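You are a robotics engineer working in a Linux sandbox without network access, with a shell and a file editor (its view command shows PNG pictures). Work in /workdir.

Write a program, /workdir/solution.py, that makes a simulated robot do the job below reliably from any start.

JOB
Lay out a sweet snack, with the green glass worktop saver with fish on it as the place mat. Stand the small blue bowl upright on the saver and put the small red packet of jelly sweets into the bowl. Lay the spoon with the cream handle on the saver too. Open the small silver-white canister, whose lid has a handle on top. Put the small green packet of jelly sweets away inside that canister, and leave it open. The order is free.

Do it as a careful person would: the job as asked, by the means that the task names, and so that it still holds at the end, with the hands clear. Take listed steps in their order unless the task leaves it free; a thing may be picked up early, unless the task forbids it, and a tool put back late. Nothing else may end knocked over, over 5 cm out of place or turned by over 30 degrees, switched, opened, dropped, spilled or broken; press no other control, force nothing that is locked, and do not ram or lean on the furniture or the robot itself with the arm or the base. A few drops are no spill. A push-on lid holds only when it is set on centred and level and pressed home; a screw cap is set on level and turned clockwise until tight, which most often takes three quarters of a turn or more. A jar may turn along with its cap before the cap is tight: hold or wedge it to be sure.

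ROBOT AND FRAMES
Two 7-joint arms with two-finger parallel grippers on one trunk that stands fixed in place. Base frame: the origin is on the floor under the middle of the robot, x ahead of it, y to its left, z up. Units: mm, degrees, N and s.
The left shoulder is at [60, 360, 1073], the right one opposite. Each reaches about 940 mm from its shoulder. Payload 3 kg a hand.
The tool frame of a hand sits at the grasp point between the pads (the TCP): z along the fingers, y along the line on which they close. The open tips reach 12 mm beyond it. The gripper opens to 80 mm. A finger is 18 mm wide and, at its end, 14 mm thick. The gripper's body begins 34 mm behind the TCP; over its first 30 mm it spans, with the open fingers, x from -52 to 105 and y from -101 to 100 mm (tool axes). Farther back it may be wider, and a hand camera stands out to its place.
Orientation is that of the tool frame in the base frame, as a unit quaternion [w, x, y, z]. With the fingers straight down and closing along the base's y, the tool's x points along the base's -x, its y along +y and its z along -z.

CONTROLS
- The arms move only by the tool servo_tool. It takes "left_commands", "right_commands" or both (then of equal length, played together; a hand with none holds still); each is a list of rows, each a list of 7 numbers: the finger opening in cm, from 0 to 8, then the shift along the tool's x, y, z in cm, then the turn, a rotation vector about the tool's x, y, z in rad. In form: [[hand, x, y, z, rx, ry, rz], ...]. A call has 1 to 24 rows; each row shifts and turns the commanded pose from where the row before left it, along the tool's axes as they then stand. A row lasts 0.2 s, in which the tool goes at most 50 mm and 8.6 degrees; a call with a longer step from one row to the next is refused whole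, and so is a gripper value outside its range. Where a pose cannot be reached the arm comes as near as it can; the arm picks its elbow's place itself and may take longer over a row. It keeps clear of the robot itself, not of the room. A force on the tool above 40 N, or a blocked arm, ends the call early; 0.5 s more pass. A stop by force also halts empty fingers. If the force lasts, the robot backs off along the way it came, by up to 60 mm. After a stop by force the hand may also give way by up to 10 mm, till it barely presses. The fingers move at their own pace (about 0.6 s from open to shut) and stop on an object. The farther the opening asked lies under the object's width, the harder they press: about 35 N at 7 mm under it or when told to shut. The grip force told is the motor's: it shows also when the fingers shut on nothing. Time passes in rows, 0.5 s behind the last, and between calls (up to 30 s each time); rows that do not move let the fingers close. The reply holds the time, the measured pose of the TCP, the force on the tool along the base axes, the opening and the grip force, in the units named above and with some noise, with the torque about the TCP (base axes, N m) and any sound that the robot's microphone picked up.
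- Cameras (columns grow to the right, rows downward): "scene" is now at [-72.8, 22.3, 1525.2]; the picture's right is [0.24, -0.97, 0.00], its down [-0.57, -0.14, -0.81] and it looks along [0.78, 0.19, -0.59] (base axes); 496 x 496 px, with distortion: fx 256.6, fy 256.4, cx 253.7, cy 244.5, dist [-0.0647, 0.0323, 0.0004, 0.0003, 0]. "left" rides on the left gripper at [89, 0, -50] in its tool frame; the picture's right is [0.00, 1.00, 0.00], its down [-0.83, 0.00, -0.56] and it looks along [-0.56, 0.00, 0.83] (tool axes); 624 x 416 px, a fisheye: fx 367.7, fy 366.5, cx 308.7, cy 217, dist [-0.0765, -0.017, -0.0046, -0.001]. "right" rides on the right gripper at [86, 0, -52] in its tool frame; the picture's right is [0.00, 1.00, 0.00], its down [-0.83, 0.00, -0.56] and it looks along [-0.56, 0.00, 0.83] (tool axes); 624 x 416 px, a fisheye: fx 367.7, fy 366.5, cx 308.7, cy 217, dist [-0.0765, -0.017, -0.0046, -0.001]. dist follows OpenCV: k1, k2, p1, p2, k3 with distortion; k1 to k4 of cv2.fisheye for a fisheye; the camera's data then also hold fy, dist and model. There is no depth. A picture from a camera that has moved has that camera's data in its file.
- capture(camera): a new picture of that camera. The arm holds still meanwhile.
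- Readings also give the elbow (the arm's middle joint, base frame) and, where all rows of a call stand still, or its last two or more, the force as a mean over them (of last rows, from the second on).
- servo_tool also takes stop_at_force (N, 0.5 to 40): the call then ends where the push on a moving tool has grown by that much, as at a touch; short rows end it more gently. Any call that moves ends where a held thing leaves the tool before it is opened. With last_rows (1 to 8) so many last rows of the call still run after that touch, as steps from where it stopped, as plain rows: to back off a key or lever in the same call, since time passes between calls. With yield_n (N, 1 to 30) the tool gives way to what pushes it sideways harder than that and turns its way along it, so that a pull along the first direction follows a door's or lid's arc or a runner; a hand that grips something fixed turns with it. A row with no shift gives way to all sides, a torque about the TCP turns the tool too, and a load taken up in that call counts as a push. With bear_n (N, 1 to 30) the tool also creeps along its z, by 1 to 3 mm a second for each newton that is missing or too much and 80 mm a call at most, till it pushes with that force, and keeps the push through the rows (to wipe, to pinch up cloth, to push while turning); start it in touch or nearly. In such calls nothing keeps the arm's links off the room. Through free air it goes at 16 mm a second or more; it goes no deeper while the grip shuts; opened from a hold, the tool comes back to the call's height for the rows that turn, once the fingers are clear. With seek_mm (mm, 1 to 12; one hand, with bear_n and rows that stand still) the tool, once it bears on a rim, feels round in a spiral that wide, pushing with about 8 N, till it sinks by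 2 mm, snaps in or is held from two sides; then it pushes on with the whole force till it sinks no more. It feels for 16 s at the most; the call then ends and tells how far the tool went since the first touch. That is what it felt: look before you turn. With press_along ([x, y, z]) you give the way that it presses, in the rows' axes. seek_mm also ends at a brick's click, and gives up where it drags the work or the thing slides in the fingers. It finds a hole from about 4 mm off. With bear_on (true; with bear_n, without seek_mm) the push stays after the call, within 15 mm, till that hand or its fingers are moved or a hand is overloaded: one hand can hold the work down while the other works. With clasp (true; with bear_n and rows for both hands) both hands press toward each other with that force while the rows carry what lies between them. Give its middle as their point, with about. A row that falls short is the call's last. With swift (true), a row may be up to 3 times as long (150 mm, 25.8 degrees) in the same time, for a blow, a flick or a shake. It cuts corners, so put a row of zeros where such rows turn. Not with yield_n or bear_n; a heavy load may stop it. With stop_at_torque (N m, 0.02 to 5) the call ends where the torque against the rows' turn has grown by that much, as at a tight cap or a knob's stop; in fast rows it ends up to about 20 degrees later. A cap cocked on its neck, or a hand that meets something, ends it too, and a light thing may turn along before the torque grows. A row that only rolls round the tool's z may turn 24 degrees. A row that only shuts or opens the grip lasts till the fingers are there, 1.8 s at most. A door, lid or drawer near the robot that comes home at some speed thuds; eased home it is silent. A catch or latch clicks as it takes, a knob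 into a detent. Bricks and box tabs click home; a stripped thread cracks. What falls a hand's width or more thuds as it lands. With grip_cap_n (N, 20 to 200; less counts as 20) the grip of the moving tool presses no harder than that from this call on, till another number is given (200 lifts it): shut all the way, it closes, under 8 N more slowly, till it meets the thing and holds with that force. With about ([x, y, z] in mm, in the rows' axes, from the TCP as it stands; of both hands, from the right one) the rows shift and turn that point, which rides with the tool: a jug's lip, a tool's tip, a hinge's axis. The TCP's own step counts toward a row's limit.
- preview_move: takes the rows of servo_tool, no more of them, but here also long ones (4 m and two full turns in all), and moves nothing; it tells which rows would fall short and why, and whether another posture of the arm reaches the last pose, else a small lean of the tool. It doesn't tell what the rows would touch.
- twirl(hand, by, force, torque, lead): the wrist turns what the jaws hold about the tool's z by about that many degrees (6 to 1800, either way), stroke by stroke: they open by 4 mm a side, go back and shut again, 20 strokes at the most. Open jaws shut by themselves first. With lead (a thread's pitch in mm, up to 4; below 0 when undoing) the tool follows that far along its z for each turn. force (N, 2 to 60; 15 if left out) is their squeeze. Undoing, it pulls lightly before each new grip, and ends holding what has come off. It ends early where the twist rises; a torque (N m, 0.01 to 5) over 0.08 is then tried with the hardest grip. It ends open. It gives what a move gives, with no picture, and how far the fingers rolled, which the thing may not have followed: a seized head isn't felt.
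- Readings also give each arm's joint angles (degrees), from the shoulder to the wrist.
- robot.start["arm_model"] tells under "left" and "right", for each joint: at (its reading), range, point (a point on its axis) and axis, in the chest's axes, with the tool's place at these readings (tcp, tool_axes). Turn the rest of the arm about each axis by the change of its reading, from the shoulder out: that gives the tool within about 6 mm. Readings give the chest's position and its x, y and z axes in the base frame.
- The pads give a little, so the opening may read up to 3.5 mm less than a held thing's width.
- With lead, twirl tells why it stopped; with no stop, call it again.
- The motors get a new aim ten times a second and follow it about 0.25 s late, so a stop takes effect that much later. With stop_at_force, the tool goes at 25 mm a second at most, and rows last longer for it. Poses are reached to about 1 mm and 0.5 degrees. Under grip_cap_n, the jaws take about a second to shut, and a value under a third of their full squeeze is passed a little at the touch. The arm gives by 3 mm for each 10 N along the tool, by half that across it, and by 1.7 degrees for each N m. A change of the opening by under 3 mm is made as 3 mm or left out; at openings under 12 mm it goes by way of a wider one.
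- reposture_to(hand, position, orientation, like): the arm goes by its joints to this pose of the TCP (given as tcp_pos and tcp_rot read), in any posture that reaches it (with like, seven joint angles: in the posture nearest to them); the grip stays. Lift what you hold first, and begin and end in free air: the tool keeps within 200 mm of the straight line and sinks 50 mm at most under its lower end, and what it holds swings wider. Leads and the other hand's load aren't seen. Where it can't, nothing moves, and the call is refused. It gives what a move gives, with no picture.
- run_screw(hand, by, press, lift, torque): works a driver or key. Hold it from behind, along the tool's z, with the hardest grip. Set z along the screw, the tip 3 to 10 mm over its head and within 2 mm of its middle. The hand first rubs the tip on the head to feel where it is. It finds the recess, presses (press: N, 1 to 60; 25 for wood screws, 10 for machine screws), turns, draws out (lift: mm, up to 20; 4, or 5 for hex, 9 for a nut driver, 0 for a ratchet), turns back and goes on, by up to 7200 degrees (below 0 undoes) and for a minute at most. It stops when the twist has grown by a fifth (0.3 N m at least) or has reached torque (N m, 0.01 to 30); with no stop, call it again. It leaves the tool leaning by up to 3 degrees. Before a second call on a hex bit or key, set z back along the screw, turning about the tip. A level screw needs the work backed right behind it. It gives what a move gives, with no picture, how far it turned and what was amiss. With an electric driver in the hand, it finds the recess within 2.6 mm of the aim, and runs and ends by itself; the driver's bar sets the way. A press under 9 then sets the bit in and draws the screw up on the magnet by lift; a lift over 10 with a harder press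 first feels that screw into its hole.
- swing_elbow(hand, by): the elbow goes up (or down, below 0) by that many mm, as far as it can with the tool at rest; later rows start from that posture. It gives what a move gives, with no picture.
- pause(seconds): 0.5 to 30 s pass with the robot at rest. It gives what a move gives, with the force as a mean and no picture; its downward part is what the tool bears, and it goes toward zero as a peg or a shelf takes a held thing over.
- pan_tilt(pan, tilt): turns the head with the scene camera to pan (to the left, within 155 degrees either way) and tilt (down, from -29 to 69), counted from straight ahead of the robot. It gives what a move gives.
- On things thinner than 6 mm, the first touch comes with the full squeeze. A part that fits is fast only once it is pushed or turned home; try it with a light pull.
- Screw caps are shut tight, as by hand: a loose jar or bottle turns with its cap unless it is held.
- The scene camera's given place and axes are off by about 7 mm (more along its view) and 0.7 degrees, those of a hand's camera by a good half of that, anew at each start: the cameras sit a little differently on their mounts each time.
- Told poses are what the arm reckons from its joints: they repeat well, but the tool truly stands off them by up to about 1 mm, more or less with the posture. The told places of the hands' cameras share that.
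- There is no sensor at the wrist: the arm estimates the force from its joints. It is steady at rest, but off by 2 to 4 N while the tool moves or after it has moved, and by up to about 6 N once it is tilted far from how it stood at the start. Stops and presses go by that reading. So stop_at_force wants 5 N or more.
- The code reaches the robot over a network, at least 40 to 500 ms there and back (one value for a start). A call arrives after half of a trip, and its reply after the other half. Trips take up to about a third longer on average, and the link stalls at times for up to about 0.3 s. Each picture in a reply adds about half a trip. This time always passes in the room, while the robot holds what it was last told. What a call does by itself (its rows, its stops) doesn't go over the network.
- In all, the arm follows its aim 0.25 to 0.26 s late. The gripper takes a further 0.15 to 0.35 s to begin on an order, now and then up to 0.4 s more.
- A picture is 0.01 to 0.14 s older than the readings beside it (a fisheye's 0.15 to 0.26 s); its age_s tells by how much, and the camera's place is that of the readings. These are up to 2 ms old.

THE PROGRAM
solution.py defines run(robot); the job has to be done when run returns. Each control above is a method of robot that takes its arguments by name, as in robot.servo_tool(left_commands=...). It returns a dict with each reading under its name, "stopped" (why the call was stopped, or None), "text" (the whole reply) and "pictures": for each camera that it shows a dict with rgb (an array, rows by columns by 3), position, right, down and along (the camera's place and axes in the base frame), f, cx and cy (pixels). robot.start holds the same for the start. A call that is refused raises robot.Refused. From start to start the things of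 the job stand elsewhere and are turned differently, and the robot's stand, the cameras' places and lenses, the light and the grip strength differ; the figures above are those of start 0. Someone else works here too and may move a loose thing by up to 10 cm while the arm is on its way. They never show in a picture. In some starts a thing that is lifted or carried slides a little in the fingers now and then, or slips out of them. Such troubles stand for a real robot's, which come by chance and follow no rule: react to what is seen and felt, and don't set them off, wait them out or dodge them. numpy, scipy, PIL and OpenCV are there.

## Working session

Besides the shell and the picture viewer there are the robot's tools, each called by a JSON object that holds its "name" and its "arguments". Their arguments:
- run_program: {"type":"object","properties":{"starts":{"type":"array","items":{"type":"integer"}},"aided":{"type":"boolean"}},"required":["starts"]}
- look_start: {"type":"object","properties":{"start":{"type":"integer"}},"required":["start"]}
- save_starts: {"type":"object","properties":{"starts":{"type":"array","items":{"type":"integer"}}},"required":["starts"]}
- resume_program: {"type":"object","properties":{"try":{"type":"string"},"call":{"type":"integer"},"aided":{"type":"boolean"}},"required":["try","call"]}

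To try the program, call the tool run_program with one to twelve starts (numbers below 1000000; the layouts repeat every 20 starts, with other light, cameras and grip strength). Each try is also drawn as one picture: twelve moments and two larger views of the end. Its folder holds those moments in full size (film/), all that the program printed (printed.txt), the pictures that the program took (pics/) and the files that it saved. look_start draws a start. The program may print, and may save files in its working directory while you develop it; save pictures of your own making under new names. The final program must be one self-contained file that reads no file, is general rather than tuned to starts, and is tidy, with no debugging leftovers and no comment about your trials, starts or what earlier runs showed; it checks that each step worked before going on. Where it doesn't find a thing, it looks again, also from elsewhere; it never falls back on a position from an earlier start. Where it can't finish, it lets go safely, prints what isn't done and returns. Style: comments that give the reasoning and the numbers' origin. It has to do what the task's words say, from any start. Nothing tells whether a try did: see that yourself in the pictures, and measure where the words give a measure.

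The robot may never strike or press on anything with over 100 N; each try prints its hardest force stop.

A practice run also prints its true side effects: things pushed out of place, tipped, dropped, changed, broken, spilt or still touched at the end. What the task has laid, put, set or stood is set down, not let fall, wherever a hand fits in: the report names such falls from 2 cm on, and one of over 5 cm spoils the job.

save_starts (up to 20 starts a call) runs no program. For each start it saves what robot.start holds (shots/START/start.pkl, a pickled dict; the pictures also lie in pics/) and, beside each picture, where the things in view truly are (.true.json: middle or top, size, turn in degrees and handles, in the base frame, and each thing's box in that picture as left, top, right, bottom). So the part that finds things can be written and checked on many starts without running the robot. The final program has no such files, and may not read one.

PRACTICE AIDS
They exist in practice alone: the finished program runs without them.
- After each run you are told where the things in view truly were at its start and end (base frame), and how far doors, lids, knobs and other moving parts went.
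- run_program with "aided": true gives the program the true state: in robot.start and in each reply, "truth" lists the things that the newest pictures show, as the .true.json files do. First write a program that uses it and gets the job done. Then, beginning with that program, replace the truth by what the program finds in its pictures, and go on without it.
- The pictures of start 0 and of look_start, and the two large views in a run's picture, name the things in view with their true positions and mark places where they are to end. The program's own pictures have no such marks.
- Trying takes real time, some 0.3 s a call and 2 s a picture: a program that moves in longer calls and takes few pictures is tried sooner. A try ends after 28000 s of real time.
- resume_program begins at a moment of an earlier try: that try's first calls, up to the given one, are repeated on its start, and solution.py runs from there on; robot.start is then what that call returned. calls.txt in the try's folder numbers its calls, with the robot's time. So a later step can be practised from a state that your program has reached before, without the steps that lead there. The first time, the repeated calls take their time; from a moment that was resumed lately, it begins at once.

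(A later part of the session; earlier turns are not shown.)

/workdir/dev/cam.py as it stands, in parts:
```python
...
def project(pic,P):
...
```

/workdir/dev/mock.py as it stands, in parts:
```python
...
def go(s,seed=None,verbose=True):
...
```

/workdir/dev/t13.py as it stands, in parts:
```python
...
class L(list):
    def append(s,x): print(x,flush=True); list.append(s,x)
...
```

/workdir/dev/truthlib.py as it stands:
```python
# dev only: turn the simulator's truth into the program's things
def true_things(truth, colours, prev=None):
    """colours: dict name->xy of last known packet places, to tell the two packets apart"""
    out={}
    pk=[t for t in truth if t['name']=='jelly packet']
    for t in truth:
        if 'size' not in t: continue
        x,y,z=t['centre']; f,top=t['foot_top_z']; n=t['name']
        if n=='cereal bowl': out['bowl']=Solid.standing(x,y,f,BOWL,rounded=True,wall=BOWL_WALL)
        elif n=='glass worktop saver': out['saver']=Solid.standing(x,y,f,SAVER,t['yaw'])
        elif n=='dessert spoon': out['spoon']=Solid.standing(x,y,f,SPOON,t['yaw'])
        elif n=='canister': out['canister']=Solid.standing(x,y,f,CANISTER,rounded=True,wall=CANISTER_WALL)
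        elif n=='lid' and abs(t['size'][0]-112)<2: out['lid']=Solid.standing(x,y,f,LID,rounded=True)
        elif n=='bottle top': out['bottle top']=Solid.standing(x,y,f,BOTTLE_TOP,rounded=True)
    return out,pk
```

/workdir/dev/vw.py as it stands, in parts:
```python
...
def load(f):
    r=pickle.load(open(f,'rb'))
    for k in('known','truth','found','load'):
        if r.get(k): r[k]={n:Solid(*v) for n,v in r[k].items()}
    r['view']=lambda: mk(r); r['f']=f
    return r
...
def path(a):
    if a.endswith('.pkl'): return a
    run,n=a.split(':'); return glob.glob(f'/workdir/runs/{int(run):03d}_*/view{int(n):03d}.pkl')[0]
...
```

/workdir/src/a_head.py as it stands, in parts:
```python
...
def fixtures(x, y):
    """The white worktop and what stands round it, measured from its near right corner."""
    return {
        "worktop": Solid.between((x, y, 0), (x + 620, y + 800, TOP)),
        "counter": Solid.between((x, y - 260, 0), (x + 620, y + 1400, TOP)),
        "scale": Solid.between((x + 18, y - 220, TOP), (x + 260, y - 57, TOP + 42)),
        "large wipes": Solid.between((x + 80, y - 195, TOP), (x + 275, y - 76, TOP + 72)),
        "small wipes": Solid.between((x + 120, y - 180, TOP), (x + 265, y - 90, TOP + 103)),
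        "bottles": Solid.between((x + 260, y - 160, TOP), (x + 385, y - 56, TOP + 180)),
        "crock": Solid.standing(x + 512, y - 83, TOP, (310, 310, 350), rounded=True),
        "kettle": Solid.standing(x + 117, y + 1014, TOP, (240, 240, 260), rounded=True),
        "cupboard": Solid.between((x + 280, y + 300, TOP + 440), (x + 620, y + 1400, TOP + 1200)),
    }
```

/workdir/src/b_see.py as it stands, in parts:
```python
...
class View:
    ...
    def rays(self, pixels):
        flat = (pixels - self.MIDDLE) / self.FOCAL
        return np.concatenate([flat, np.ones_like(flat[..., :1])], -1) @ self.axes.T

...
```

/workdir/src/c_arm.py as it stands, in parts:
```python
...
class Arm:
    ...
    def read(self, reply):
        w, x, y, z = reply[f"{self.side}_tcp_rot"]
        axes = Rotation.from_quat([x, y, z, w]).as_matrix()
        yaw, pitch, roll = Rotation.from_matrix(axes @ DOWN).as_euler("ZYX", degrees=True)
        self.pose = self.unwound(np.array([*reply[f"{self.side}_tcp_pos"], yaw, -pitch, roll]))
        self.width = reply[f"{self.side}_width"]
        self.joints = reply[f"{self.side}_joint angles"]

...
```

```bash
cd /workdir; cat src/b_see.py
```

```text
# ---------------------------------------------------------------- seeing

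def fisheye(picture, directions):
    """Pixels of a hand camera for directions in the base frame."""
    x, y, z = np.moveaxis(directions @ np.array([picture["right"], picture["down"], picture["along"]]).T, -1, 0)
    radius = np.hypot(x, y) + 1e-9
    angle = np.arctan2(radius, z)
    scale = angle * np.polyval([*picture["dist"][::-1], 1], angle * angle) / radius
    return np.stack([picture["f"] * scale * x + picture["cx"], picture["fy"] * scale * y + picture["cy"]], -1)


def mounting_error(picture, pose, opening):
    """Shift of a hand camera from its told place, in tool axes.

    The black pads are in every picture and their place is known, so the camera is shifted until
    their outline lies on the dark-to-light edges.  That ties it to the very point that grasps.
    """
    edges = (((9, 1.5, 9.7), (9, 9.6, 9.7), (0, 0, 1), 5),           # from, to, outward, samples
             ((9, 9.6, 9.7), (9, 9.6, -4.4), (0, 1, 0), 8),
             ((9, 9.6, -4.4), (-9, 8.8, -5.1), (0, 1, 0), 8),
             ((-9, 8.8, -5.1), (-9, 1.5, -5.1), (-1, 0, 0), 5))
    points = np.vstack([np.linspace(a, b, n + 2)[1:-1] for a, b, _, n in edges]) + (0, opening / 2, 0)
    outward = np.vstack([np.tile(out, (n, 1)) for _, _, out, n in edges])
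    points, outward = (np.vstack([v, v * (1, -1, 1)]) for v in (points, outward))
    light = np.log(picture["rgb"].mean(2) + 20)

    def light_at(spots, shifts):
        uv = fisheye(picture, carried(spots - shifts[:, None], pose) - picture["position"])
        return map_coordinates(light, [uv[..., 1], uv[..., 0]], order=1, mode="nearest")

    best = np.zeros(3)
    for span, count, across in ((12, 17, 1.2), (1.5, 7, 0.5), (0.5, 7, 0.35)):
        shifts = best + np.array(list(product(np.linspace(-span, span, count), repeat=3)))
        step = light_at(points + across * outward, shifts) - light_at(points - across * outward, shifts)
        best = shifts[np.clip(step, -1, 1).mean(1).argmax()]
    return best


class View:
    """A hand picture with its fisheye undone, so that straight edges are straight.

    Colours are logarithms taken against the white worktop, which cancels brightness and cast:
    light is log G, red is log R/G and blue is log B/G.
    """
    FOCAL, MIDDLE = 300.0, np.array([400, 300])       # pixels: holds the whole picture

    def __init__(self, picture, pose, opening, shift):
        self.eye = picture["position"] + tool_axes(pose) @ shift
        self.axes = np.array([picture["right"], picture["down"], picture["along"]]).T
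        rgb = cv2.GaussianBlur(picture["rgb"].astype(np.float32), (0, 0), 0.7)
        rows, cols = np.indices(rgb.shape[:2])
        clear = (np.hypot(cols - picture["cx"], rows - picture["cy"]) < 0.9 * picture["f"]).astype(np.uint8)
        for part in finger_parts(opening):
            uv = fisheye(picture, carried(part.corners(), pose) - self.eye)
            cv2.fillPoly(clear, [cv2.convexHull(uv.round().astype(np.int32))], 0)
        uv = fisheye(picture, carried(np.linspace((22, -101, -34), (22, 101, -34), 15), pose) - self.eye)
        cv2.fillPoly(clear, [np.vstack([uv, uv[[-1, 0]] + (0, 999)]).round().astype(np.int32)], 0)     # the shell
        clear = cv2.erode(clear, np.ones((7, 7), np.uint8), borderValue=0)

        # The mapping is smooth, so every fourth pixel of it is enough.
        coarse = np.dstack(np.meshgrid(*(np.arange(half // 2) * 4 + 1.5 for half in self.MIDDLE)))
        source = cv2.resize(fisheye(picture, self.rays(coarse)).astype(np.float32), None, fx=4, fy=4)
        self.valid = cv2.remap(clear, source, None, cv2.INTER_NEAREST) > 0
        self.covered = np.zeros_like(self.valid)      # where a known thing may hide what is behind it
        r, g, b = cv2.split(np.log(cv2.remap(rgb, source, None, cv2.INTER_LINEAR) + 8))
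        colour = np.dstack([g, r - g, b - g])
        grey = colour[self.valid & (np.abs(r - g) < 0.14) & (np.abs(b - g) < 0.12) & (g > 4.3)][::7]
        white = np.median(grey, axis=0) if len(grey) > 200 else (5.18, 0.02, 0.04)     # else the usual white
        self.light, self.red, self.blue = cv2.split(colour - np.float32(white))

    def rays(self, pixels):
        flat = (pixels - self.MIDDLE) / self.FOCAL
        return np.concatenate([flat, np.ones_like(flat[..., :1])], -1) @ self.axes.T

    def pixels(self, points):
        local = (points - self.eye) @ self.axes
        return self.MIDDLE + self.FOCAL * local[..., :2] / np.maximum(local[..., 2:], 5)

    def places(self, pixels, height):
        """Where the rays of these pixels come down to that height."""
        rays = self.rays(pixels)
        return self.eye[:2] + rays[..., :2] * (self.eye[2] - height) / np.maximum(-rays[..., 2:], 0.01)

    def outline(self, solid, rim=0):
        """Window of the view round a solid, the share of each pixel it covers, its whole area."""
        hull = cv2.convexHull(self.pixels(solid.corners()).astype(np.float32))[:, 0]
        low = np.clip(hull.min(0).astype(int) - 1 - rim, 0, 2 * self.MIDDLE - 1)
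        high = np.clip(hull.max(0).astype(int) + 3 + rim, low + 1, 2 * self.MIDDLE)
        zoom = int(np.clip(400 // (high - low).max(), 1, 8))      # drawing adds half a pixel all round
        mask = np.zeros(zoom * (high - low)[::-1], np.uint8)
        cv2.fillConvexPoly(mask, (((hull - low + 0.5) * zoom - 0.5) * 16).astype(np.int32), 255, cv2.LINE_AA, 4)
        mask = cv2.resize(mask, (high - low).tolist(), interpolation=cv2.INTER_AREA) * np.float32(1 / 255)
        return np.s_[low[1]:high[1], low[0]:high[0]], mask, cv2.contourArea(hull)

    def footprint(self, solid):
        """The pixels that a solid takes up, and three more all round."""
        out = np.zeros_like(self.valid)
        if (solid.centre - self.eye) @ self.axes[:, 2] > 0:
            window, mask, _ = self.outline(solid, 3)
            out[window] = cv2.dilate(mask, np.ones((7, 7), np.uint8)) > 0
        return out

    def hide(self, solid):
        self.valid &= ~self.footprint(solid)

    def cover(self, solids):
        self.covered = np.any([np.zeros_like(self.valid), *map(self.footprint, solids)], 0)

    def mean(self, values, solid, counted=None):
        """Mean of the values over what shows of a solid, and the share of it that shows."""
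        window, mask, area = self.outline(solid)
        mask *= (self.valid if counted is None else counted)[window]
        return float((values[window] * mask).sum() / (mask.sum() + 1e-6)), float(mask.sum() / (area + 1e-6))

    def blobs(self, evidence):
        marked = cv2.morphologyEx(((evidence > 0.5) & self.valid).astype(np.uint8), cv2.MORPH_CLOSE, np.ones((5, 5)))
        return [cv2.convexHull(contour) for contour in cv2.findContours(marked, cv2.RETR_EXTERNAL, cv2.CHAIN_APPROX_SIMPLE)[0]
                if cv2.contourArea(contour) > 40]

    def fit(self, evidence, blob, shape, start, steps):
        """Move shape(*values) until it covers the most evidence and the least else.

        Print and glints leave gaps within the blob, which count for nothing.  Gives the solid, its
        merit (the evidence within it less that in a band round it) and the share of it that shows.
        """
        within = cv2.fillConvexPoly(np.zeros(evidence.shape, np.uint8), blob, 1)
        within = cv2.erode(within, np.ones((3, 3))).astype(np.float32)
        counted = self.valid & (~self.covered | (evidence + within > 0.5))
        gain = (np.maximum(2 * evidence, within) - 1) * counted

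        def cost(values):
            window, mask, _ = self.outline(shape(*values))
            return -float((gain[window] * mask).sum())

        simplex = np.vstack([start, start + np.diag(steps)])
        options = {"initial_simplex": simplex, "xatol": 0.3, "fatol": 1e9, "maxfev": 160}
        solid = shape(*minimize(cost, start, method="Nelder-Mead", options=options).x)
        window, mask, _ = self.outline(solid, 8)
        band = (cv2.dilate(mask, np.ones((15, 15))) - cv2.dilate(mask, np.ones((3, 3)))) * self.valid[window]
        inside, shown = self.mean(np.maximum(evidence, 0.8 * within), solid, counted)
        return solid, inside - float((evidence[window] * band).sum() / (band.sum() + 1e-6)), shown

    def finds(self, evidence, shapes, allowed, least_merit, least_shown):
        """Fits of the shapes (functions of x, y, yaw) to blobs of evidence, best first.

        The first shape is the expected one: another must show almost whole and fit clearly better.
        """
        good = []
        for blob, shape in product(self.blobs(evidence), shapes):
            odd = shape is not shapes[0]
            sample = shape(*self.places(blob[:, 0].mean(0), TOP), 0)
            (x, y), (wide, high), yaw = cv2.minAreaRect(self.places(blob[:, 0], sample.centre[2]).astype(np.float32))
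            yaw += 90 * ((wide > high) != (sample.size[0] > sample.size[1]))
            ratio = cv2.contourArea(blob) / (self.outline(shape(x, y, yaw))[2] + 1e-6)
            if not (0.6 * least_shown < ratio < 3.5 and allowed(x, y)):
                continue
            fit = partial(self.fit, evidence, blob)
            step = sample.size[:2].min() / 8 + 1
            if sample.rounded:
                fits = [fit(partial(shape, yaw=0), np.array([x, y]), (step, step))]
            else:       # seen aslant, a tall box's blob may be longest across the box
                turns = (0, 60, 120) if sample.size[2] > 20 else (0,)
                fits = [fit(shape, np.array([x, y, yaw + t]), (step, step, 10)) for t in turns]
            good += [(merit - 0.06 * odd, solid) for solid, merit, shown in fits
                     if merit > least_merit and shown > (0.93 if odd else least_shown)]
        return [solid for _, solid in sorted(good, key=lambda pair: -pair[0])]

    # Each limit below lies about midway between a thing's colour and that of what lies around it.

    def reddish(self):
        """Wood and the floor are red too, but lack blue."""
        return ramp(self.red, 0.35, 0.75) * ramp(self.red + self.blue, 0.15, 0.45)

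    def greenish(self):
        """The packet's leaf green: the saver's green has far more blue in it."""
        return ramp(self.red, -0.2, -0.45) * ramp(self.blue, -0.36, -0.56)

    def sea_green(self):
        return ramp(self.red, -0.08, -0.2) * ramp(self.blue, -0.62, -0.48) * ramp(self.light, -1.8, -1.4)

    def navy(self):
        """The bowl's inside, which is nearly black at the bottom.  The saver's blue fish has less red."""
        tinge = np.where(self.light < -1.3, 0.25, 0.0)
        return ramp(self.blue - self.red + tinge, 0.3, 0.6) * ramp(self.blue + self.red, -0.45, -0.2)

    def wooden(self):
        """Brown reflections in steel are duller and darker."""
        return (ramp(3 * (self.red - self.blue) + self.light, 0.7, 1.2) * ramp(self.red, 0.1, 0.2)
                * ramp(self.red, 0.9, 0.7) * ramp(self.blue, -0.15, -0.3))

    def cream(self):
        """A little yellower than the white around it, or than plain white where it lies on green."""
        def around(values, scale):
            return cv2.medianBlur(np.clip(values * scale + 128, 0, 255).astype(np.uint8), 91) / np.float32(scale) - 128 / scale

        on_white = around(self.red, 400) > -0.12
        red, blue = (values - around(values, 400) * on_white for values in (self.red, self.blue))
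        return (ramp(-blue - red, 0.01, 0.06) * ramp(blue, -0.04, -0.11) * ramp(red, -0.1, -0.02)
                * ramp(self.red, 0.26, 0.17) * ramp(self.light - around(self.light, 50), -0.25, -0.08))

    def grey(self):
        return ramp(np.abs(self.red - self.blue), 0.3, 0.18) * ramp(self.light, -1.2, -0.9)

    def dark(self):
        return ramp(self.light, -0.55, -0.95) * ramp(self.blue - self.red, 0.6, 0.3)


def find_corner(view):
    """Near right corner of the white worktop: white inside, the floor before it, beige beside it."""
    xs, ys = np.arange(400, 900, 2.0), np.arange(-520, 300, 2.0)
    uv = view.pixels(np.column_stack(grid(xs, ys, [TOP]))).reshape(len(xs), len(ys), 2).astype(np.float32)
    white = ramp(np.abs(view.red - view.blue), 0.24, 0.12) * ramp(view.light, -0.9, -0.6)
    total = cv2.integral(cv2.remap((2 * white - 1) * view.valid, uv, None, cv2.INTER_NEAREST))
    i, j = np.ogrid[20:len(xs) - 100, 20:len(ys) - 180]

    def mean(i0, i1, j0, j1):
        area = (i1 - i0) * (j1 - j0)
        return (total[i + i1, j + j1] - total[i + i0, j + j1] - total[i + i1, j + j0] + total[i + i0, j + j0]) / area

    front = mean(0, 15, 0, 100) - mean(-15, 0, 0, 100)
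    seam = mean(0, 100, 0, 15) - mean(0, 100, -15, 0)
    expanse = mean(0, 100, 0, 180)    # the grey scale beside it has such edges too, but is small
    row, col = np.unravel_index((front + seam + 2 * expanse).argmax(), front.shape)
    if min(front[row, col], seam[row, col]) < 0.9:        # of 2 for a flawless edge
        return None
    return xs[row + 20] - 1, ys[col + 20] - 1


def whole_spoon(view, last, handle):
    """The spoon to a handle, or None.  Steel takes on any colour, but its neck stands out as a ridge."""
    colour = np.dstack([view.light, 2 * view.red, 2 * view.blue])
    along, across = grid(np.arange(50, 86, 2), np.arange(-12, 13))
    options = []
    for yaw in (handle.yaw, handle.yaw + 180):
        spots = handle.centre + np.column_stack([along, across, 0 * along]) @ turn(2, yaw).T
        uv = view.pixels(spots).reshape(-1, 25, 2).astype(np.float32)
        strip = cv2.remap(colour, uv, None, cv2.INTER_LINEAR)
        sides = [length(strip[:, 7:18] - side.mean(1, keepdims=True)) for side in (strip[:, :4], strip[:, -4:])]
        shown = cv2.remap(view.valid.astype(np.uint8), uv, None, cv2.INTER_NEAREST).min(1)
        ridge = np.mean(ramp(np.minimum(*sides).max(1), 0.08, 0.3) * shown)
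        spoon = Solid(handle.centre + (SPOON[0] - HANDLE[0]) / 2 * toward(yaw), SPOON, turn(2, yaw))
        familiar = last is not None and apart(spoon, last) < 15 and abs(wrap(yaw - last.yaw)) < 15
        options.append((ridge + 0.6 * familiar, spoon))
    merit, spoon = max(options, key=lambda option: option[0])
    return spoon if merit > 0.5 else None


LOOSE = ("canister", "lid", "jar", "bowl", "red packet", "green packet")       # these may hide lower things
PACKETS = {"red packet": View.reddish, "green packet": View.greenish}
LIES = (PACKET, (PACKET[0], PACKET[2], PACKET[1]), (PACKET[1], PACKET[2], PACKET[0]))     # flat, on edge, on end


def in_hand(view, arm):
    """The load as it now sits between the pads, where it can slide two ways and swivel."""
    if arm.holding not in PACKETS:
        return arm.load

    def slid(x, z, pitch):
        return arm.load.moved(arm.load.centre + (x, 0, z), turn(1, pitch) @ arm.load.axes).out_of(arm.pose)

    evidence = PACKETS[arm.holding](view)
    for blob in sorted(view.blobs(evidence), key=cv2.contourArea)[-1:]:
        solid, merit, _ = view.fit(evidence, blob, slid, np.zeros(3), (4, 4, 6))
        if merit > 0.6:
            return solid.into(arm.pose)
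    return arm.load


def is_open(things):
    return "canister" in things and ("lid" not in things or things["lid"].foot < RIM - 50)


def sightings(view, known, held, lost):
    """The things that a view shows well, by name.  Unless lost, each is sought near its last place."""
    found = {}
    things = ChainMap(found, without(known, held))

    def over(name, x, y, beyond=0.0):
        return name in things and things[name].inset(np.array([x, y, TOP])) > -beyond

    def seek(name, evidence, shapes, least_merit, least_shown, whole=lambda part: part):
        def allowed(x, y):
            if name in known and name not in lost:
                return over(name, x, y, 110)
            # Only the packets' colours are not mimicked by the beige tops or by the back row.
            return over("worktop", x, y, 100) if name in PACKETS else over("worktop", x, y, -10) and (x < 1020 or name == "jar")

        if name != held:
            height = shapes[0](0, 0, 0).top + 10
            view.cover(things[key] for key in LOOSE if key != name and key in things and things[key].top > height)
            parts = view.finds(evidence, shapes, allowed, least_merit, least_shown)
            found.update((name, solid) for solid in islice(filter(None, map(whole, parts)), 1))

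    def ground(x, y):
        return TOP + SAVER[2] * over("saver", x, y)

    def bed(x, y):
        return things["bowl"].foot + BOWL_SEAT if over("bowl", x, y, -35) else ground(x, y)

    def box(size, floor=ground):
        return lambda x, y, yaw: Solid.standing(x, y, floor(x, y), size, yaw)

    def disc(diameter, height, floor=lambda x, y: TOP, thickness=1):
        size = (diameter, diameter, thickness)
        return lambda x, y, yaw: Solid.standing(x, y, floor(x, y) + height - thickness, size, rounded=True)

    def drum(size, wall=None):
        return lambda top: Solid.standing(*top.centre[:2], top.top - size[2], size, rounded=True, wall=wall)

    def face(solid):
        return Solid((*solid.centre[:2], solid.top), (*solid.size[:2] - 8, 1), rounded=True)

    def lid_under(knob):
        lid = Solid.standing(*knob.centre[:2], knob.top + 3 - LID[2], LID, rounded=True)
        greyness, shown = view.mean(view.grey(), face(lid))
        return lid if greyness > 0.75 and shown > 0.4 else None

    if "worktop" not in known:
        corner = find_corner(view)
        if corner is None:
            return found
        found.update(fixtures(*corner))

    wooden, least_shown = view.wooden(), 0.2 if held in PACKETS else 0.65     # a packet hides most of a vessel
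    if "canister" in known:
        seek("canister", view.dark(), [disc(103, CANISTER[2])], 0.6, least_shown, drum(CANISTER, CANISTER_WALL))
    seek("jar", wooden, [disc(JAR[0], JAR[2], thickness=20)], 0.75, 0.6, drum(JAR))
    seek("bowl", view.navy(), [disc(147, BOWL[2], ground)], 0.6, least_shown, drum(BOWL, BOWL_WALL))
    seek("saver", view.sea_green(), [box(SAVER, lambda x, y: TOP)], 0.6, 0.7)
    seek("spoon", view.cream(), [box(HANDLE)], 0.55, 0.75, partial(whole_spoon, view, known.get("spoon")))

    # A packet fills nearly a third of the bowl's mouth, and at least a twentieth of the canister's.
    for name, vessel, share in (("red packet", "bowl", 0.15), ("green packet", "canister", 0.03)):
        evidence = PACKETS[name](view)
        if name != held and vessel in things and np.prod(view.mean(evidence, face(things[vessel]))) > share:
            found[name] = Solid(things[vessel].centre, (PACKET[1], PACKET[1], PACKET[2]), rounded=True)
        else:
            lies = sorted(LIES, key=lambda lie: name in known and lie != tuple(known[name].size))
            seek(name, evidence, [box(lie, bed) for lie in lies], 0.65, 0.7)

    for name in {"red packet", "spoon"} & things.keys():      # parts of them could pass for the small things below
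        view.hide(things[name])
    seek("bottle top", view.reddish(), [disc(BOTTLE_TOP[0], 30, ground, 30)], 0.7, 0.9)
    lidless = "canister" in found or is_open(things)          # the knob alone would not tell its height
    knob = disc(21, LID[2] - 3, ground if lidless else lambda x, y: RIM - LID_SKIRT, 6)
    seek("lid", wooden, [knob], 0.55, 0.9, lid_under)
    if "lid" in found and not lidless:
        found["canister"] = Solid.standing(*found["lid"].centre[:2], TOP, CANISTER, rounded=True, wall=CANISTER_WALL)
    return found
```

```bash
cd /workdir; cat dev/cam.py; cat dev/mock.py; cat dev/wrap.py; cat dev/build.sh; ls; ls runs shots | head -70
```

```text
import numpy as np, cv2
def basis(pic): return np.array([pic['right'],pic['down'],pic['along']],float)
def project(pic,P):
    c=(np.asarray(P,float)-pic['position'])@basis(pic).T
    k=pic['dist']
    if pic['model']=='fisheye':
        r=np.hypot(c[...,0],c[...,1])+1e-9; th=np.arctan2(r,c[...,2]); t2=th*th
        s=th*(1+t2*(k[0]+t2*(k[1]+t2*(k[2]+t2*k[3]))))/r
        x,y=c[...,0]*s,c[...,1]*s
    else:
        a,b=c[...,0]/c[...,2],c[...,1]/c[...,2]; r2=a*a+b*b; s=1+r2*(k[0]+r2*(k[1]+r2*k[4]))
        x=a*s+2*k[2]*a*b+k[3]*(r2+2*a*a); y=b*s+k[2]*(r2+2*b*b)+2*k[3]*a*b
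    return np.stack([pic['f']*x+pic['cx'],pic['fy']*y+pic['cy']],-1)
def rays(pic,uv):
    uv=np.asarray(uv,float).reshape(-1,1,2); K=np.array([[pic['f'],0,pic['cx']],[0,pic['fy'],pic['cy']],[0,0,1]])
    n=(cv2.fisheye.undistortPoints(uv,K,np.array(pic['dist'],float)) if pic['model']=='fisheye' else cv2.undistortPoints(uv,K,np.array(pic['dist'],float))).reshape(-1,2)
    d=np.c_[n,np.ones(len(n))]@basis(pic); return d/np.linalg.norm(d,axis=1,keepdims=True)
def onplane(pic,uv,z):
    d=rays(pic,uv); return pic['position']+d*((z-pic['position'][2])/d[:,2])[:,None]
def ortho(pic,origin,ex,ey,nx,ny,res):
    g=np.asarray(origin,float)+np.arange(nx)[None,:,None]*res*np.array(ex,float)+np.arange(ny)[:,None,None]*res*np.array(ey,float)
    uv=project(pic,g).astype(np.float32); return cv2.remap(pic['rgb'],uv[...,0],uv[...,1],cv2.INTER_CUBIC)
"""kinematic stand-in: perfect sight, rigid grasp, touch by height"""
exec(open('/workdir/dev/layouts.py').read().split("if __name__")[0])
exec(open('/workdir/dev/truthlib.py').read())
import time
LAY=json.load(open('/workdir/dev/layouts.json'))
def world_of(s):
    th,pk=true_things(truth(s),None)
    for t in pk:
        n='red packet' if list(t['centre'][:2])==LAY[str(s%20)]['red'] else 'green packet'
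        th[n]=Solid.standing(*t['centre'][:2],TOP,PACKET,t['yaw'])
    c=th['canister'].centre; th['lid']=Solid.standing(c[0],c[1],1031,LID,rounded=True)
    b=th['bowl'].centre; th['jar']=Solid.standing(b[0]+80,b[1]-120,TOP,JAR,rounded=True)
    sv=th['saver'].centre; th.setdefault('bottle top',Solid.standing(sv[0]+110,sv[1]-170,916,BOTTLE_TOP,rounded=True))
    th.update(fixtures(*LAY[str(s%20)]['corner']))
    return th
class Abort(Exception): pass
class Mock:
    def __init__(m,s):
        m.start=pickle.load(open(f'/workdir/shots/{s}/start.pkl','rb')); m.w=world_of(s); m.t=0; m.pics=0; m.calls=0
        m.p={}; m.R={}; m.width={}; m.held={}; m.worst={}; m.hook=None
        for a in('left','right'):
            w,x,y,z=m.start[a+'_tcp_rot']; m.R[a]=Rotation.from_quat([x,y,z,w]).as_matrix(); m.p[a]=np.array(m.start[a+'_tcp_pos']); m.width[a]=80
    def pose(m,a):
        e=Rotation.from_matrix(m.R[a]@DOWN).as_euler('ZYX',degrees=True); return np.r_[m.p[a],e[0],-e[1],e[2]]
    def support(m,n):
        o=m.w[n]; h=np.r_[o.centre[:2],TOP]
        if n!='bowl' and m.w['bowl'].inset(h)>30: return m.w['bowl'].foot+BOWL_SEAT
        return TOP+6*(m.w['saver'].inset(h)>0)
    def servo_tool(m,stop_at_force=None,bear_n=None,press_along=None,**k):
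        (key,rows),=k.items(); a=key.split('_')[0]; stopped=None; m.calls+=1; m.t+=0.8
        assert 1<=len(rows)<=24
        for r in rows:
            r=np.array(r); assert length(r[1:4])<=5 and np.degrees(length(r[4:]))<=8.6,r
            m.t+=max(0.2,length(r[1:4])/2.5 if stop_at_force else 0)
            if bear_n:
                m.w[m.pressed].centre+=m.R[a]@r[1:4]*10
            m.p[a]=m.p[a]+m.R[a]@r[1:4]*10; m.R[a]=m.R[a]@Rotation.from_rotvec(r[4:]).as_matrix(); P=m.pose(a)
            if a in m.held:
                n,l=m.held[a]; m.w[n]=l.out_of(P)
                if r[0]>0:
                    o=m.w[n] if m.w[n].rounded else m.w[n].footed(np.eye(3)[2]); fall=o.foot-m.support(n); o.centre[2]-=fall; m.w[n]=o; del m.held[a]
                    m.log.append(f'put {n} {a[0]} {P.round()} fall {fall:.0f}')
                elif stop_at_force and m.w[n].foot<m.support(n): stopped='touch'; break
            if a not in m.held:
                m.width[a]=r[0]*10
                if r[0]==0 and stop_at_force:
                    hit=[n for n in('spoon','red packet','green packet') if m.w[n].distance(carried(hand_skin(0),P)).min()<0]
                    if hit: m.pressed=hit[0]; m.log.append(f'press {hit[0]} {a[0]} {P.round()}'); stopped='touch'; break
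                elif r[0]==0 and len(rows)==1:
                    for n in('spoon','red packet','green packet','lid','bowl'):
                        if m.w[n].distance(m.p[a])<10:
                            l=as_held(m.w[n],P); m.held[a]=(n,l); m.log.append(f'take {n} {a[0]} {P.round()}')
                            m.width[a]={'spoon':13,'lid':20,'bowl':6.5}.get(n) or l.size[np.abs(l.axes[1]).argmax()]; break
            if m.hook: m.hook(m,a)
        out={'stopped':stopped}
        for a in m.p:
            x,y,z,w=Rotation.from_matrix(m.R[a]).as_quat(); out.update({a+'_tcp_rot':[w,x,y,z],a+'_tcp_pos':m.p[a].tolist(),a+'_width':m.width[a],a+'_joint angles':[0]*7})
        return out
    def capture(m,camera): m.pics+=1; m.t+=0.5; return {'pictures':{camera:m.p[camera]}}
class View:
    def __init__(v,pic,*a): v.eye=pic+(0,0,90)
    def hide(v,s): pass
def in_hand(view,arm): return arm.load
def mounting_error(*a): return np.zeros(3)
def sightings(view,known,held,lost): return {n:o.moved(o.centre,o.axes) for n,o in M.w.items() if n!=held}
_route=route
def route(things,arm,goal):
    try: return _route(things,arm,goal)
    except Setback:
        goal=arm.unwound(goal); print('ROUTE',arm.side,arm.pose.round(),goal.round(),arm.holding)
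        ob=without(things,arm.holding)
        for h in(1100,1200,1300):
            ends=[shifted(e,up=max(h-e[2],0)) for e in(arm.pose,goal)]
            for nm,a,b in zip(('rise','cross','sink'),[arm.pose,*ends],[*ends,goal]):
                leg=arm.drawn_in(line(a,b)); g=gaps(ob,arm,leg,arm.skin())
                print('  ',h,nm,'strain',arm.strain(leg).max().round(2),{n:(g[0,i].round(),g[:,i].min().round(),g[-1,i].round()) for i,n in enumerate(ob) if g[:,i].min()<18})
        raise Abort
def disturb(m,name,rng,gap=10):
    o=m.w[name]
    for _ in range(200):
        d=toward(rng.uniform(0,360))*rng.uniform(40,100); n=o.moved(o.centre+d,turn(2,rng.uniform(-30,30))@o.axes); sk=n.skin()
        if m.w['worktop'].inset(sk).min()>0 and all(b.distance(sk).min()>gap and n.distance(b.centre)>0 for k,b in m.w.items() if k not in(name,'worktop','counter')) and min(length(n.centre[:2]-(60,y)) for y in(360,-360))<880:
            m.w[name]=n; return
def go(s,seed=None,verbose=True):
    global M
    M=Mock(s); M.log=[]; t=time.time()
    if seed is not None:
        rng=np.random.default_rng(seed)
        for n in('spoon','red packet','green packet'): disturb(M,n,rng)
    job=Job(M); fh=job.free_hands; cnt=[0]
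    def free():
        cnt[0]+=1
        if cnt[0]>2: raise Abort
        fh()
    job.free_hands=free
    try: unmet=job.do()
    except Abort: unmet=[Goal('ABORT',0,0,0)]
    print(f'== {s} {seed} unmet',[g.words for g in unmet],f'sim {M.t:.0f}s calls {M.calls} pics {M.pics} cpu {time.time()-t:.0f}s takes',sum(l[0]=='t' for l in M.log),flush=True)
    if verbose: print('   '+'\n   '.join(M.log))
if __name__=='__main__':
    np.set_printoptions(suppress=True,linewidth=200,legacy='1.25')
    for s in sys.argv[1:]: go(int(s))


# ======== development wrapper ========
import pickle, time
np.set_printoptions(suppress=True,linewidth=200,legacy='1.25')
class Spy:
    def __init__(s,r): s.r=r; s.start=r.start; s.Refused=r.Refused; s.n=0; s.truth=None; s.last=r.start
    def capture(s,camera):
        rep=s.r.capture(camera=camera); s.n+=1; s.truth=rep.get('truth'); s.pic=rep['pictures'][camera]; s.cam=camera; return rep
    def servo_tool(s,**k):
        rep=s.r.servo_tool(**k); s.n+=1; s.last=rep; a='left' if 'left_commands' in k else 'right'
        if rep['stopped'] or VERBOSE:
            print(f"   #{s.n} t{rep['time']:.0f} {a[0]} rows {len(k[a+'_commands'])} {'g' if 'stop_at_force' in k else ''} p {np.round(rep[a+'_tcp_pos'],1)} q {np.round(rep[a+'_joint angles']).astype(int)} w {rep[a+'_width']} F {rep[a+'_ft_force']} {(rep['stopped'] or '')[:110]}")
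        return rep
    def swing_elbow(s,**k):
        rep=s.r.swing_elbow(**k); s.n+=1; s.last=rep; a=k['hand']; print(f"   #{s.n} ELBOW {a} q {np.round(rep[a+'_joint angles']).astype(int)} {rep[a+'_elbow']}"); return rep
_sight=sightings; _run=run; _look=Job.look; _take=Job.take; _let=Job.let_go; _inhand=in_hand
PK={}
def tthings():
    if not SPY.truth: return {},[]
    th,pk=true_things(SPY.truth,None)
    if 'corner' not in PK:
        for lay in LAY.values():
            if any(list(t['centre'][:2])==lay['red'] for t in SPY.start['truth'] if t['name']=='jelly packet'):
                PK['corner']=lay['corner']; PK['red packet']=np.array([*lay['red'],925.])
                PK['green packet']=[np.array(t['centre']) for t in SPY.start['truth'] if t['name']=='jelly packet' and list(t['centre'][:2])!=lay['red']][0]
    for a in JOB.arms:
        if a.holding in PACKETS: PK[a.holding]=a.load.out_of(a.pose).centre
    from itertools import permutations
    best=min(permutations(PACKETS,len(pk)),key=lambda ns:sum(length(PK[n]-t['centre']) for n,t in zip(ns,pk)))
    for n,t in zip(best,pk):
        PK[n]=np.array(t['centre']); h=t['foot_top_z'][1]-t['foot_top_z'][0]
        th[n]=Solid(t['centre'],LIES[0 if h<55 else 1 if h<75 else 2],turn(2,t['yaw']+(90 if h>=75 else 0))); th[n].tilt=t['tilt']
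    if 'canister' in th and 'lid' not in th and not PK.get('off'):
        th['lid']=Solid.standing(*th['canister'].centre[:2],1031,LID,rounded=True)
    return th,pk
def sightings(view,known,held,lost):
    t0=time.process_time(); th,_=tthings(); arm=[a for a in JOB.arms if a.side==SPY.cam][0]
    if held=='lid': PK['off']=True
    dump=lambda d:{n:(o.centre,o.size,o.axes,o.rounded,o.wall) for n,o in d.items()}
    rec=dict(pic=SPY.pic,pose=arm.pose,width=arm.width,shift=arm.camera_shift,held=held,lost=set(lost),known=dump(known),load=dump({'l':arm.load}) if held else None,truth=dump(th),raw=SPY.truth,corner=PK.get('corner'))
    found=_sight(view,known,held,lost); rec['found']=dump(found); pickle.dump(rec,open(f'view{SPY.n:03d}.pkl','wb'))
    msg=[]
    if 'worktop' in found: msg.append(f"corner {found['worktop'].corners().min(0)[:2]} vs {PK.get('corner')}")
    if HELP and 'worktop' not in known and th: found.update(fixtures(*PK['corner']))
    for n in ('saver','bowl','spoon','red packet','green packet','lid','canister','bottle top','jar'):
        f,t=found.get(n),th.get(n)
        if n==held:
            if t is not None: msg.append(f"HELD {n} {(arm.load.out_of(arm.pose).centre-t.centre).round()} tilt {[r['tilt'] for r in SPY.truth if r['centre']==t.centre.round().tolist()]}")
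            continue
        bad=f is None
        if f is not None and t is not None:
            e=f.centre-t.centre; ey=0 if f.rounded else wrap(f.yaw-t.yaw) if n=='spoon' else wrap(2*(f.yaw-t.yaw))/2
            bad=length(e)>14 or (abs(ey)>12 and f.size[2]<80) or (f.size!=t.size).any()
            if n in PACKETS and f.rounded: bad=length(e[:2])>35
            msg.append(f"{n[:5]}{'!!' if bad else ''} {e[0]:.0f},{e[1]:.0f}"+(f",z{e[2]:.0f}" if abs(e[2])>2 else '')+('' if f.rounded else f" {ey:.0f}d"))
        elif f is not None: msg.append(f"{n[:5]} at {f.centre.round().astype(int)}"+('' if f.rounded else f' {f.yaw:.0f}d'))
        if HELP and bad and t is not None and (f is not None or n not in JOB.fresh or (held and n in('bowl','canister'))):
            uv=view.pixels(t.centre)
            if f is not None or (abs(uv-view.MIDDLE)<(330,200)).all(): found[n]=t; msg.append(f'[{n[:5]} given]')
    print(f" LOOK #{SPY.n} {arm.side[0]} {arm.pose.round().astype(int)} cpu {time.process_time()-t0:.1f}: "+' | '.join(msg))
    return found
def take(self,name,*a):
    arm=_take(self,name,*a); print('TAKE',name,arm and (arm.side,arm.pose.round(1),arm.width),'t',SPY.last['time']); return arm
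def let_go(self,arm,opening):
    print('PUT',arm.holding,arm.side,arm.pose.round(1),'foot',round(arm.load.out_of(arm.pose).foot,1),'F',SPY.last[arm.side+'_ft_force'])
    if arm.holding in PACKETS: PK[arm.holding]=arm.load.out_of(arm.pose).centre
    _let(self,arm,opening)
Job.take=take; Job.let_go=let_go; _init=Job.__init__
def init(self,robot):
    global JOB; JOB=self; _init(self,robot)
Job.__init__=init
def run(robot):
    global SPY; SPY=Spy(robot); _run(SPY); print('END t',SPY.last['time'],'cpu',time.process_time())
#!/bin/bash
# build.sh final | dev HELP VERBOSE
cd /workdir
cat src/*.py > solution.py
if [ "$1" = dev ]; then
  { echo; echo "HELP=$2; VERBOSE=$3; LAY=$(cat dev/layouts.json)"; cat dev/truthlib.py dev/wrap.py; } >> solution.py
fi
python3 -m py_compile solution.py && rm -rf __pycache__
dev
old
pics
runs
shots
solution.py
src
start0
v
runs:
000_starts
002_start7
003_start0
004_start0
005_start0
006_start0
008_start0

shots:
0
1
10
11
12
13
14
15
16
17
18
19
2
20
21
22
23
24
25
26
27
28
29
3
30
31
32
33
34
35
36
37
38
39
4
5
6
7
8
9
```

```bash
cd /workdir; cat > dev/t14.py <<'E'
import sys,pickle,json,numpy as np,cv2
sys.path.insert(0,'dev'); import cam
LAY=json.load(open('dev/layouts.json'))
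out=[]
for s in map(int,sys.argv[1:]):
    st=pickle.load(open(f'shots/{s}/start.pkl','rb')); pic=st['pictures']['scene']; x,y=LAY[str(s%20)]['corner']
    Z=2.0; im=cv2.resize(pic['rgb'][:,:,::-1],None,fx=Z,fy=Z,interpolation=cv2.INTER_CUBIC)
    def ln(a,b,c):
        uv=cam.project(pic,np.linspace(a,b,30)); cv2.polylines(im,[((uv+0.5)*Z).astype(np.int32)],False,c,1,cv2.LINE_AA)
    X0,Y0,Z0=x+280,y+300,1350
    ln((X0,Y0,Z0),(X0,y+1400,Z0),(0,0,255)); ln((X0,Y0,Z0),(X0,Y0,2100),(0,0,255)); ln((X0,Y0,Z0),(x+620,Y0,Z0),(0,0,255))
    ln((x,y,910),(x,y+800,910),(255,0,0)); ln((x,y,910),(x+620,y,910),(255,0,0)); ln((x+620,y,910),(x+620,y+800,910),(255,0,0))
    print(s,x,y,pic['position'])
    out.append(im[:700])
cv2.imwrite('v/a.png',np.hstack(out))
E
python3 dev/t14.py 0 7
```

```text
0 533 -222 [ -72.8   22.3 1525.2]
7 533.0 -272.0 [ -70.8   21.2 1529.7]
```

View /workdir/v/a.png

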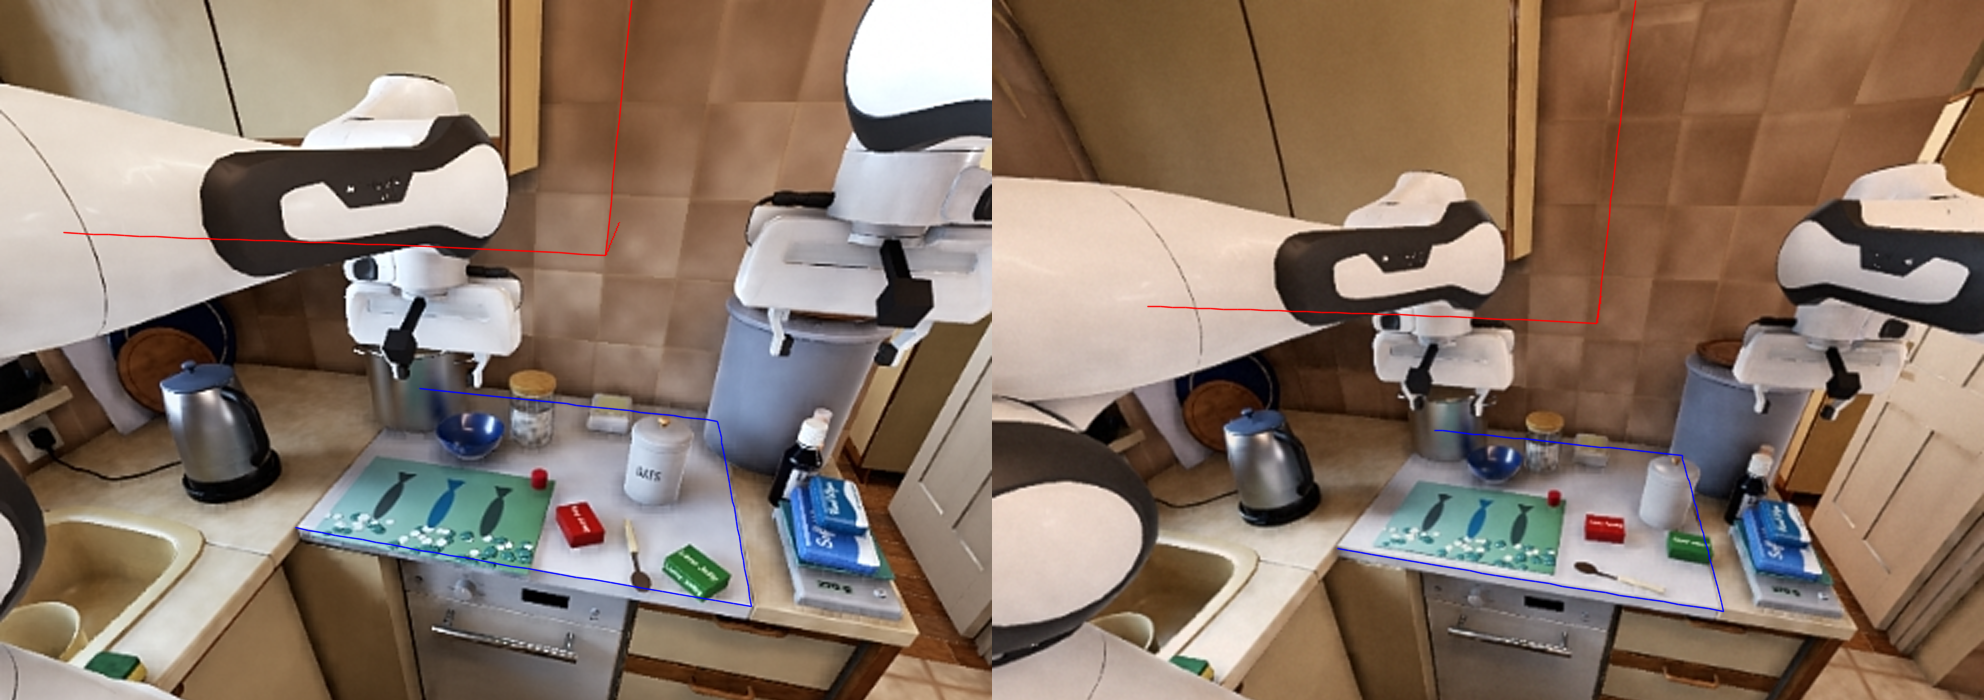

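```bash
cd /workdir; cat > /tmp/t.py <<'E'
import sys,pickle,json,numpy as np,cv2
sys.path.insert(0,'dev'); import cam
np.set_printoptions(suppress=True)
LAY=json.load(open('dev/layouts.json'))
for s,back,front in((0,(537,170),(499,138)),(7,(1530-992,257),(1508-992,234))):
    st=pickle.load(open(f'shots/{s}/start.pkl','rb')); pic=st['pictures']['scene']; x,y=LAY[str(s%20)]['corner']
    d=cam.rays(pic,[np.array(back)/2-.5,np.array(front)/2-.5]); p=pic['position']
    for W in(600,620,650):
        b=p+d[0]*(x+W-p[0])/d[0,0]; f=p+d[1]*(b[1]-p[1])/d[1,1]
        print(s,W,(b-(x,y,910)).round(),(f-(x,y,910)).round())
E
python3 /tmp/t.py
```

```text
0 600 [600. 477. 536.] [291. 477. 598.]
0 620 [620. 481. 535.] [305. 481. 597.]
0 650 [650. 487. 533.] [328. 487. 597.]
7 600 [600. 489. 532.] [325. 489. 591.]
7 620 [620. 493. 530.] [340. 493. 591.]
7 650 [650. 498. 528.] [363. 498. 590.]
```

```bash
cd /workdir; sed -i 's/"cupboard": Solid.between((x + 280, y + 300, TOP + 440)/"cupboard": Solid.between((x + 290, y + 455, TOP + 515)/' src/a_head.py; cat dev/layouts.py | head -30; cat dev/t13.py; (timeout 500 python3 dev/mock.py 7 0 1 2 3 4 5 6 8 9 > /tmp/m1.txt 2>&1 &) ; timeout 500 python3 dev/mock.py 10 11 12 13 14 15 16 17 18 19 > /tmp/m2.txt 2>&1; sleep 20; grep -h -v '^   ' /tmp/m1.txt /tmp/m2.txt
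```

```text
import pickle,json,sys,glob
import numpy as np
exec(''.join(open(f).read() for f in sorted(glob.glob('/workdir/src/*.py'))))
def truth(s):
    th={}
    for k in (s%20,s%20+20):
      for c in ['scene','left','right']:
        for t in json.load(open(f'/workdir/shots/{k}/pics/000_{c}.true.json'))['things']:
            th[(t['name'],tuple(t['centre']))]=t
    return list(th.values())
class Stub:
    def __init__(s,d): s.start=d
if __name__=='__main__':
    from collections import Counter
    out={}
    for s in range(20):
        cs=[]; cols={}
        for k in (s,s+20):
            d=pickle.load(open(f'/workdir/shots/{k}/start.pkl','rb'))
            for side in ('left','right'):
                a=Arm(Stub(d),side); v=View(d['pictures'][side],a.pose,80,a.camera_shift)
                c=find_corner(v)
                if c: cs.append(c)
                for t in truth(s):
                    if t['name']=='jelly packet':
                        so=Solid.standing(*t['centre'][:2],TOP,PACKET,t['yaw'])
                        cols.setdefault(tuple(t['centre'][:2]),[]).append(v.mean(v.reddish(),so)[0]-v.mean(v.greenish(),so)[0])
        off={'medicine bottle cap':(300,-94),'wipes pack':(192,-133),'kettle lid':(117,1014)}
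        c=[(t['centre'][0]-off[t['name']][0],t['centre'][1]-off[t['name']][1]) for t in truth(s) if t['name'] in off]
        print(c,np.round(cs).tolist()); c=c[0] if c else Counter((533 if x<558 else 583,int(round((y+272)/50))*50-272) for x,y in cs if y>-350).most_common(1)[0][0]
exec(open('/workdir/dev/mock.py').read().split("if __name__=='__main__':\n    np.set")[0])
np.set_printoptions(suppress=True,linewidth=200,legacy='1.25')
import builtins
T0=time.time()
def traced(name):
    f=globals()[name]
    def g(*a,**k):
        t=time.time(); o=f(*a,**k); dt=time.time()-t
        if dt>1.5 or name=='sliding': print(f'  [{time.time()-T0:.0f}] {name} {a[1]} {dt:.1f}s ->',None if o is None else 'ok',flush=True)
        return o
    globals()[name]=g
traced('transfer'); traced('sliding')
class L(list):
    def append(s,x): print(x,flush=True); list.append(s,x)
_M=Mock
class Mock(_M):
    def __setattr__(m,k,v): object.__setattr__(m,k,L() if k=='log' else v)
go(int(sys.argv[1]),int(sys.argv[2]) if len(sys.argv)>2 else None,False)
== 7 None unmet [] sim 254s calls 100 pics 24 cpu 24s takes 7
== 0 None unmet [] sim 211s calls 85 pics 21 cpu 12s takes 6
== 1 None unmet [] sim 226s calls 93 pics 24 cpu 18s takes 7
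== 2 None unmet [] sim 215s calls 84 pics 21 cpu 13s takes 6
== 3 None unmet [] sim 201s calls 83 pics 21 cpu 17s takes 6
== 4 None unmet [] sim 208s calls 84 pics 21 cpu 18s takes 6
== 5 None unmet [] sim 239s calls 91 pics 21 cpu 30s takes 6
Setback: there is no handy place for the red packet.
== 6 None unmet [] sim 315s calls 125 pics 29 cpu 71s takes 8
== 10 None unmet [] sim 217s calls 85 pics 21 cpu 18s takes 6
== 11 None unmet [] sim 234s calls 96 pics 24 cpu 27s takes 7
== 12 None unmet [] sim 267s calls 104 pics 24 cpu 18s takes 7
== 13 None unmet [] sim 212s calls 84 pics 21 cpu 21s takes 6
== 14 None unmet [] sim 261s calls 106 pics 26 cpu 16s takes 7
== 15 None unmet [] sim 270s calls 109 pics 27 cpu 20s takes 8
== 16 None unmet [] sim 246s calls 100 pics 24 cpu 21s takes 7
== 17 None unmet [] sim 258s calls 101 pics 24 cpu 20s takes 7
== 18 None unmet [] sim 208s calls 84 pics 21 cpu 16s takes 6
== 19 None unmet [] sim 198s calls 82 pics 21 cpu 13s takes 6
```

```bash
cd /workdir; grep -h -v '^   ' /tmp/m1.txt | tail -3; dev/build.sh dev 0 1; cat > dev/mockd.py <<'E'
exec(open('/workdir/dev/mock.py').read().split("if __name__=='__main__':\n    np.set")[0])
np.set_printoptions(suppress=True,linewidth=200,legacy='1.25')
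import signal
def alarm(*a): raise Abort
signal.signal(signal.SIGALRM,alarm)
for seed in range(int(sys.argv[1]),int(sys.argv[2])):
    signal.alarm(240); go(seed%20,seed)
E
nohup nice python3 dev/mockd.py 0 60 > /tmp/md.txt 2>&1 &
```

```text
Setback: there is no handy place for the red packet.
== 6 None unmet [] sim 315s calls 125 pics 29 cpu 71s takes 8
== 8 None unmet [] sim 237s calls 90 pics 21 cpu 22s takes 6
```

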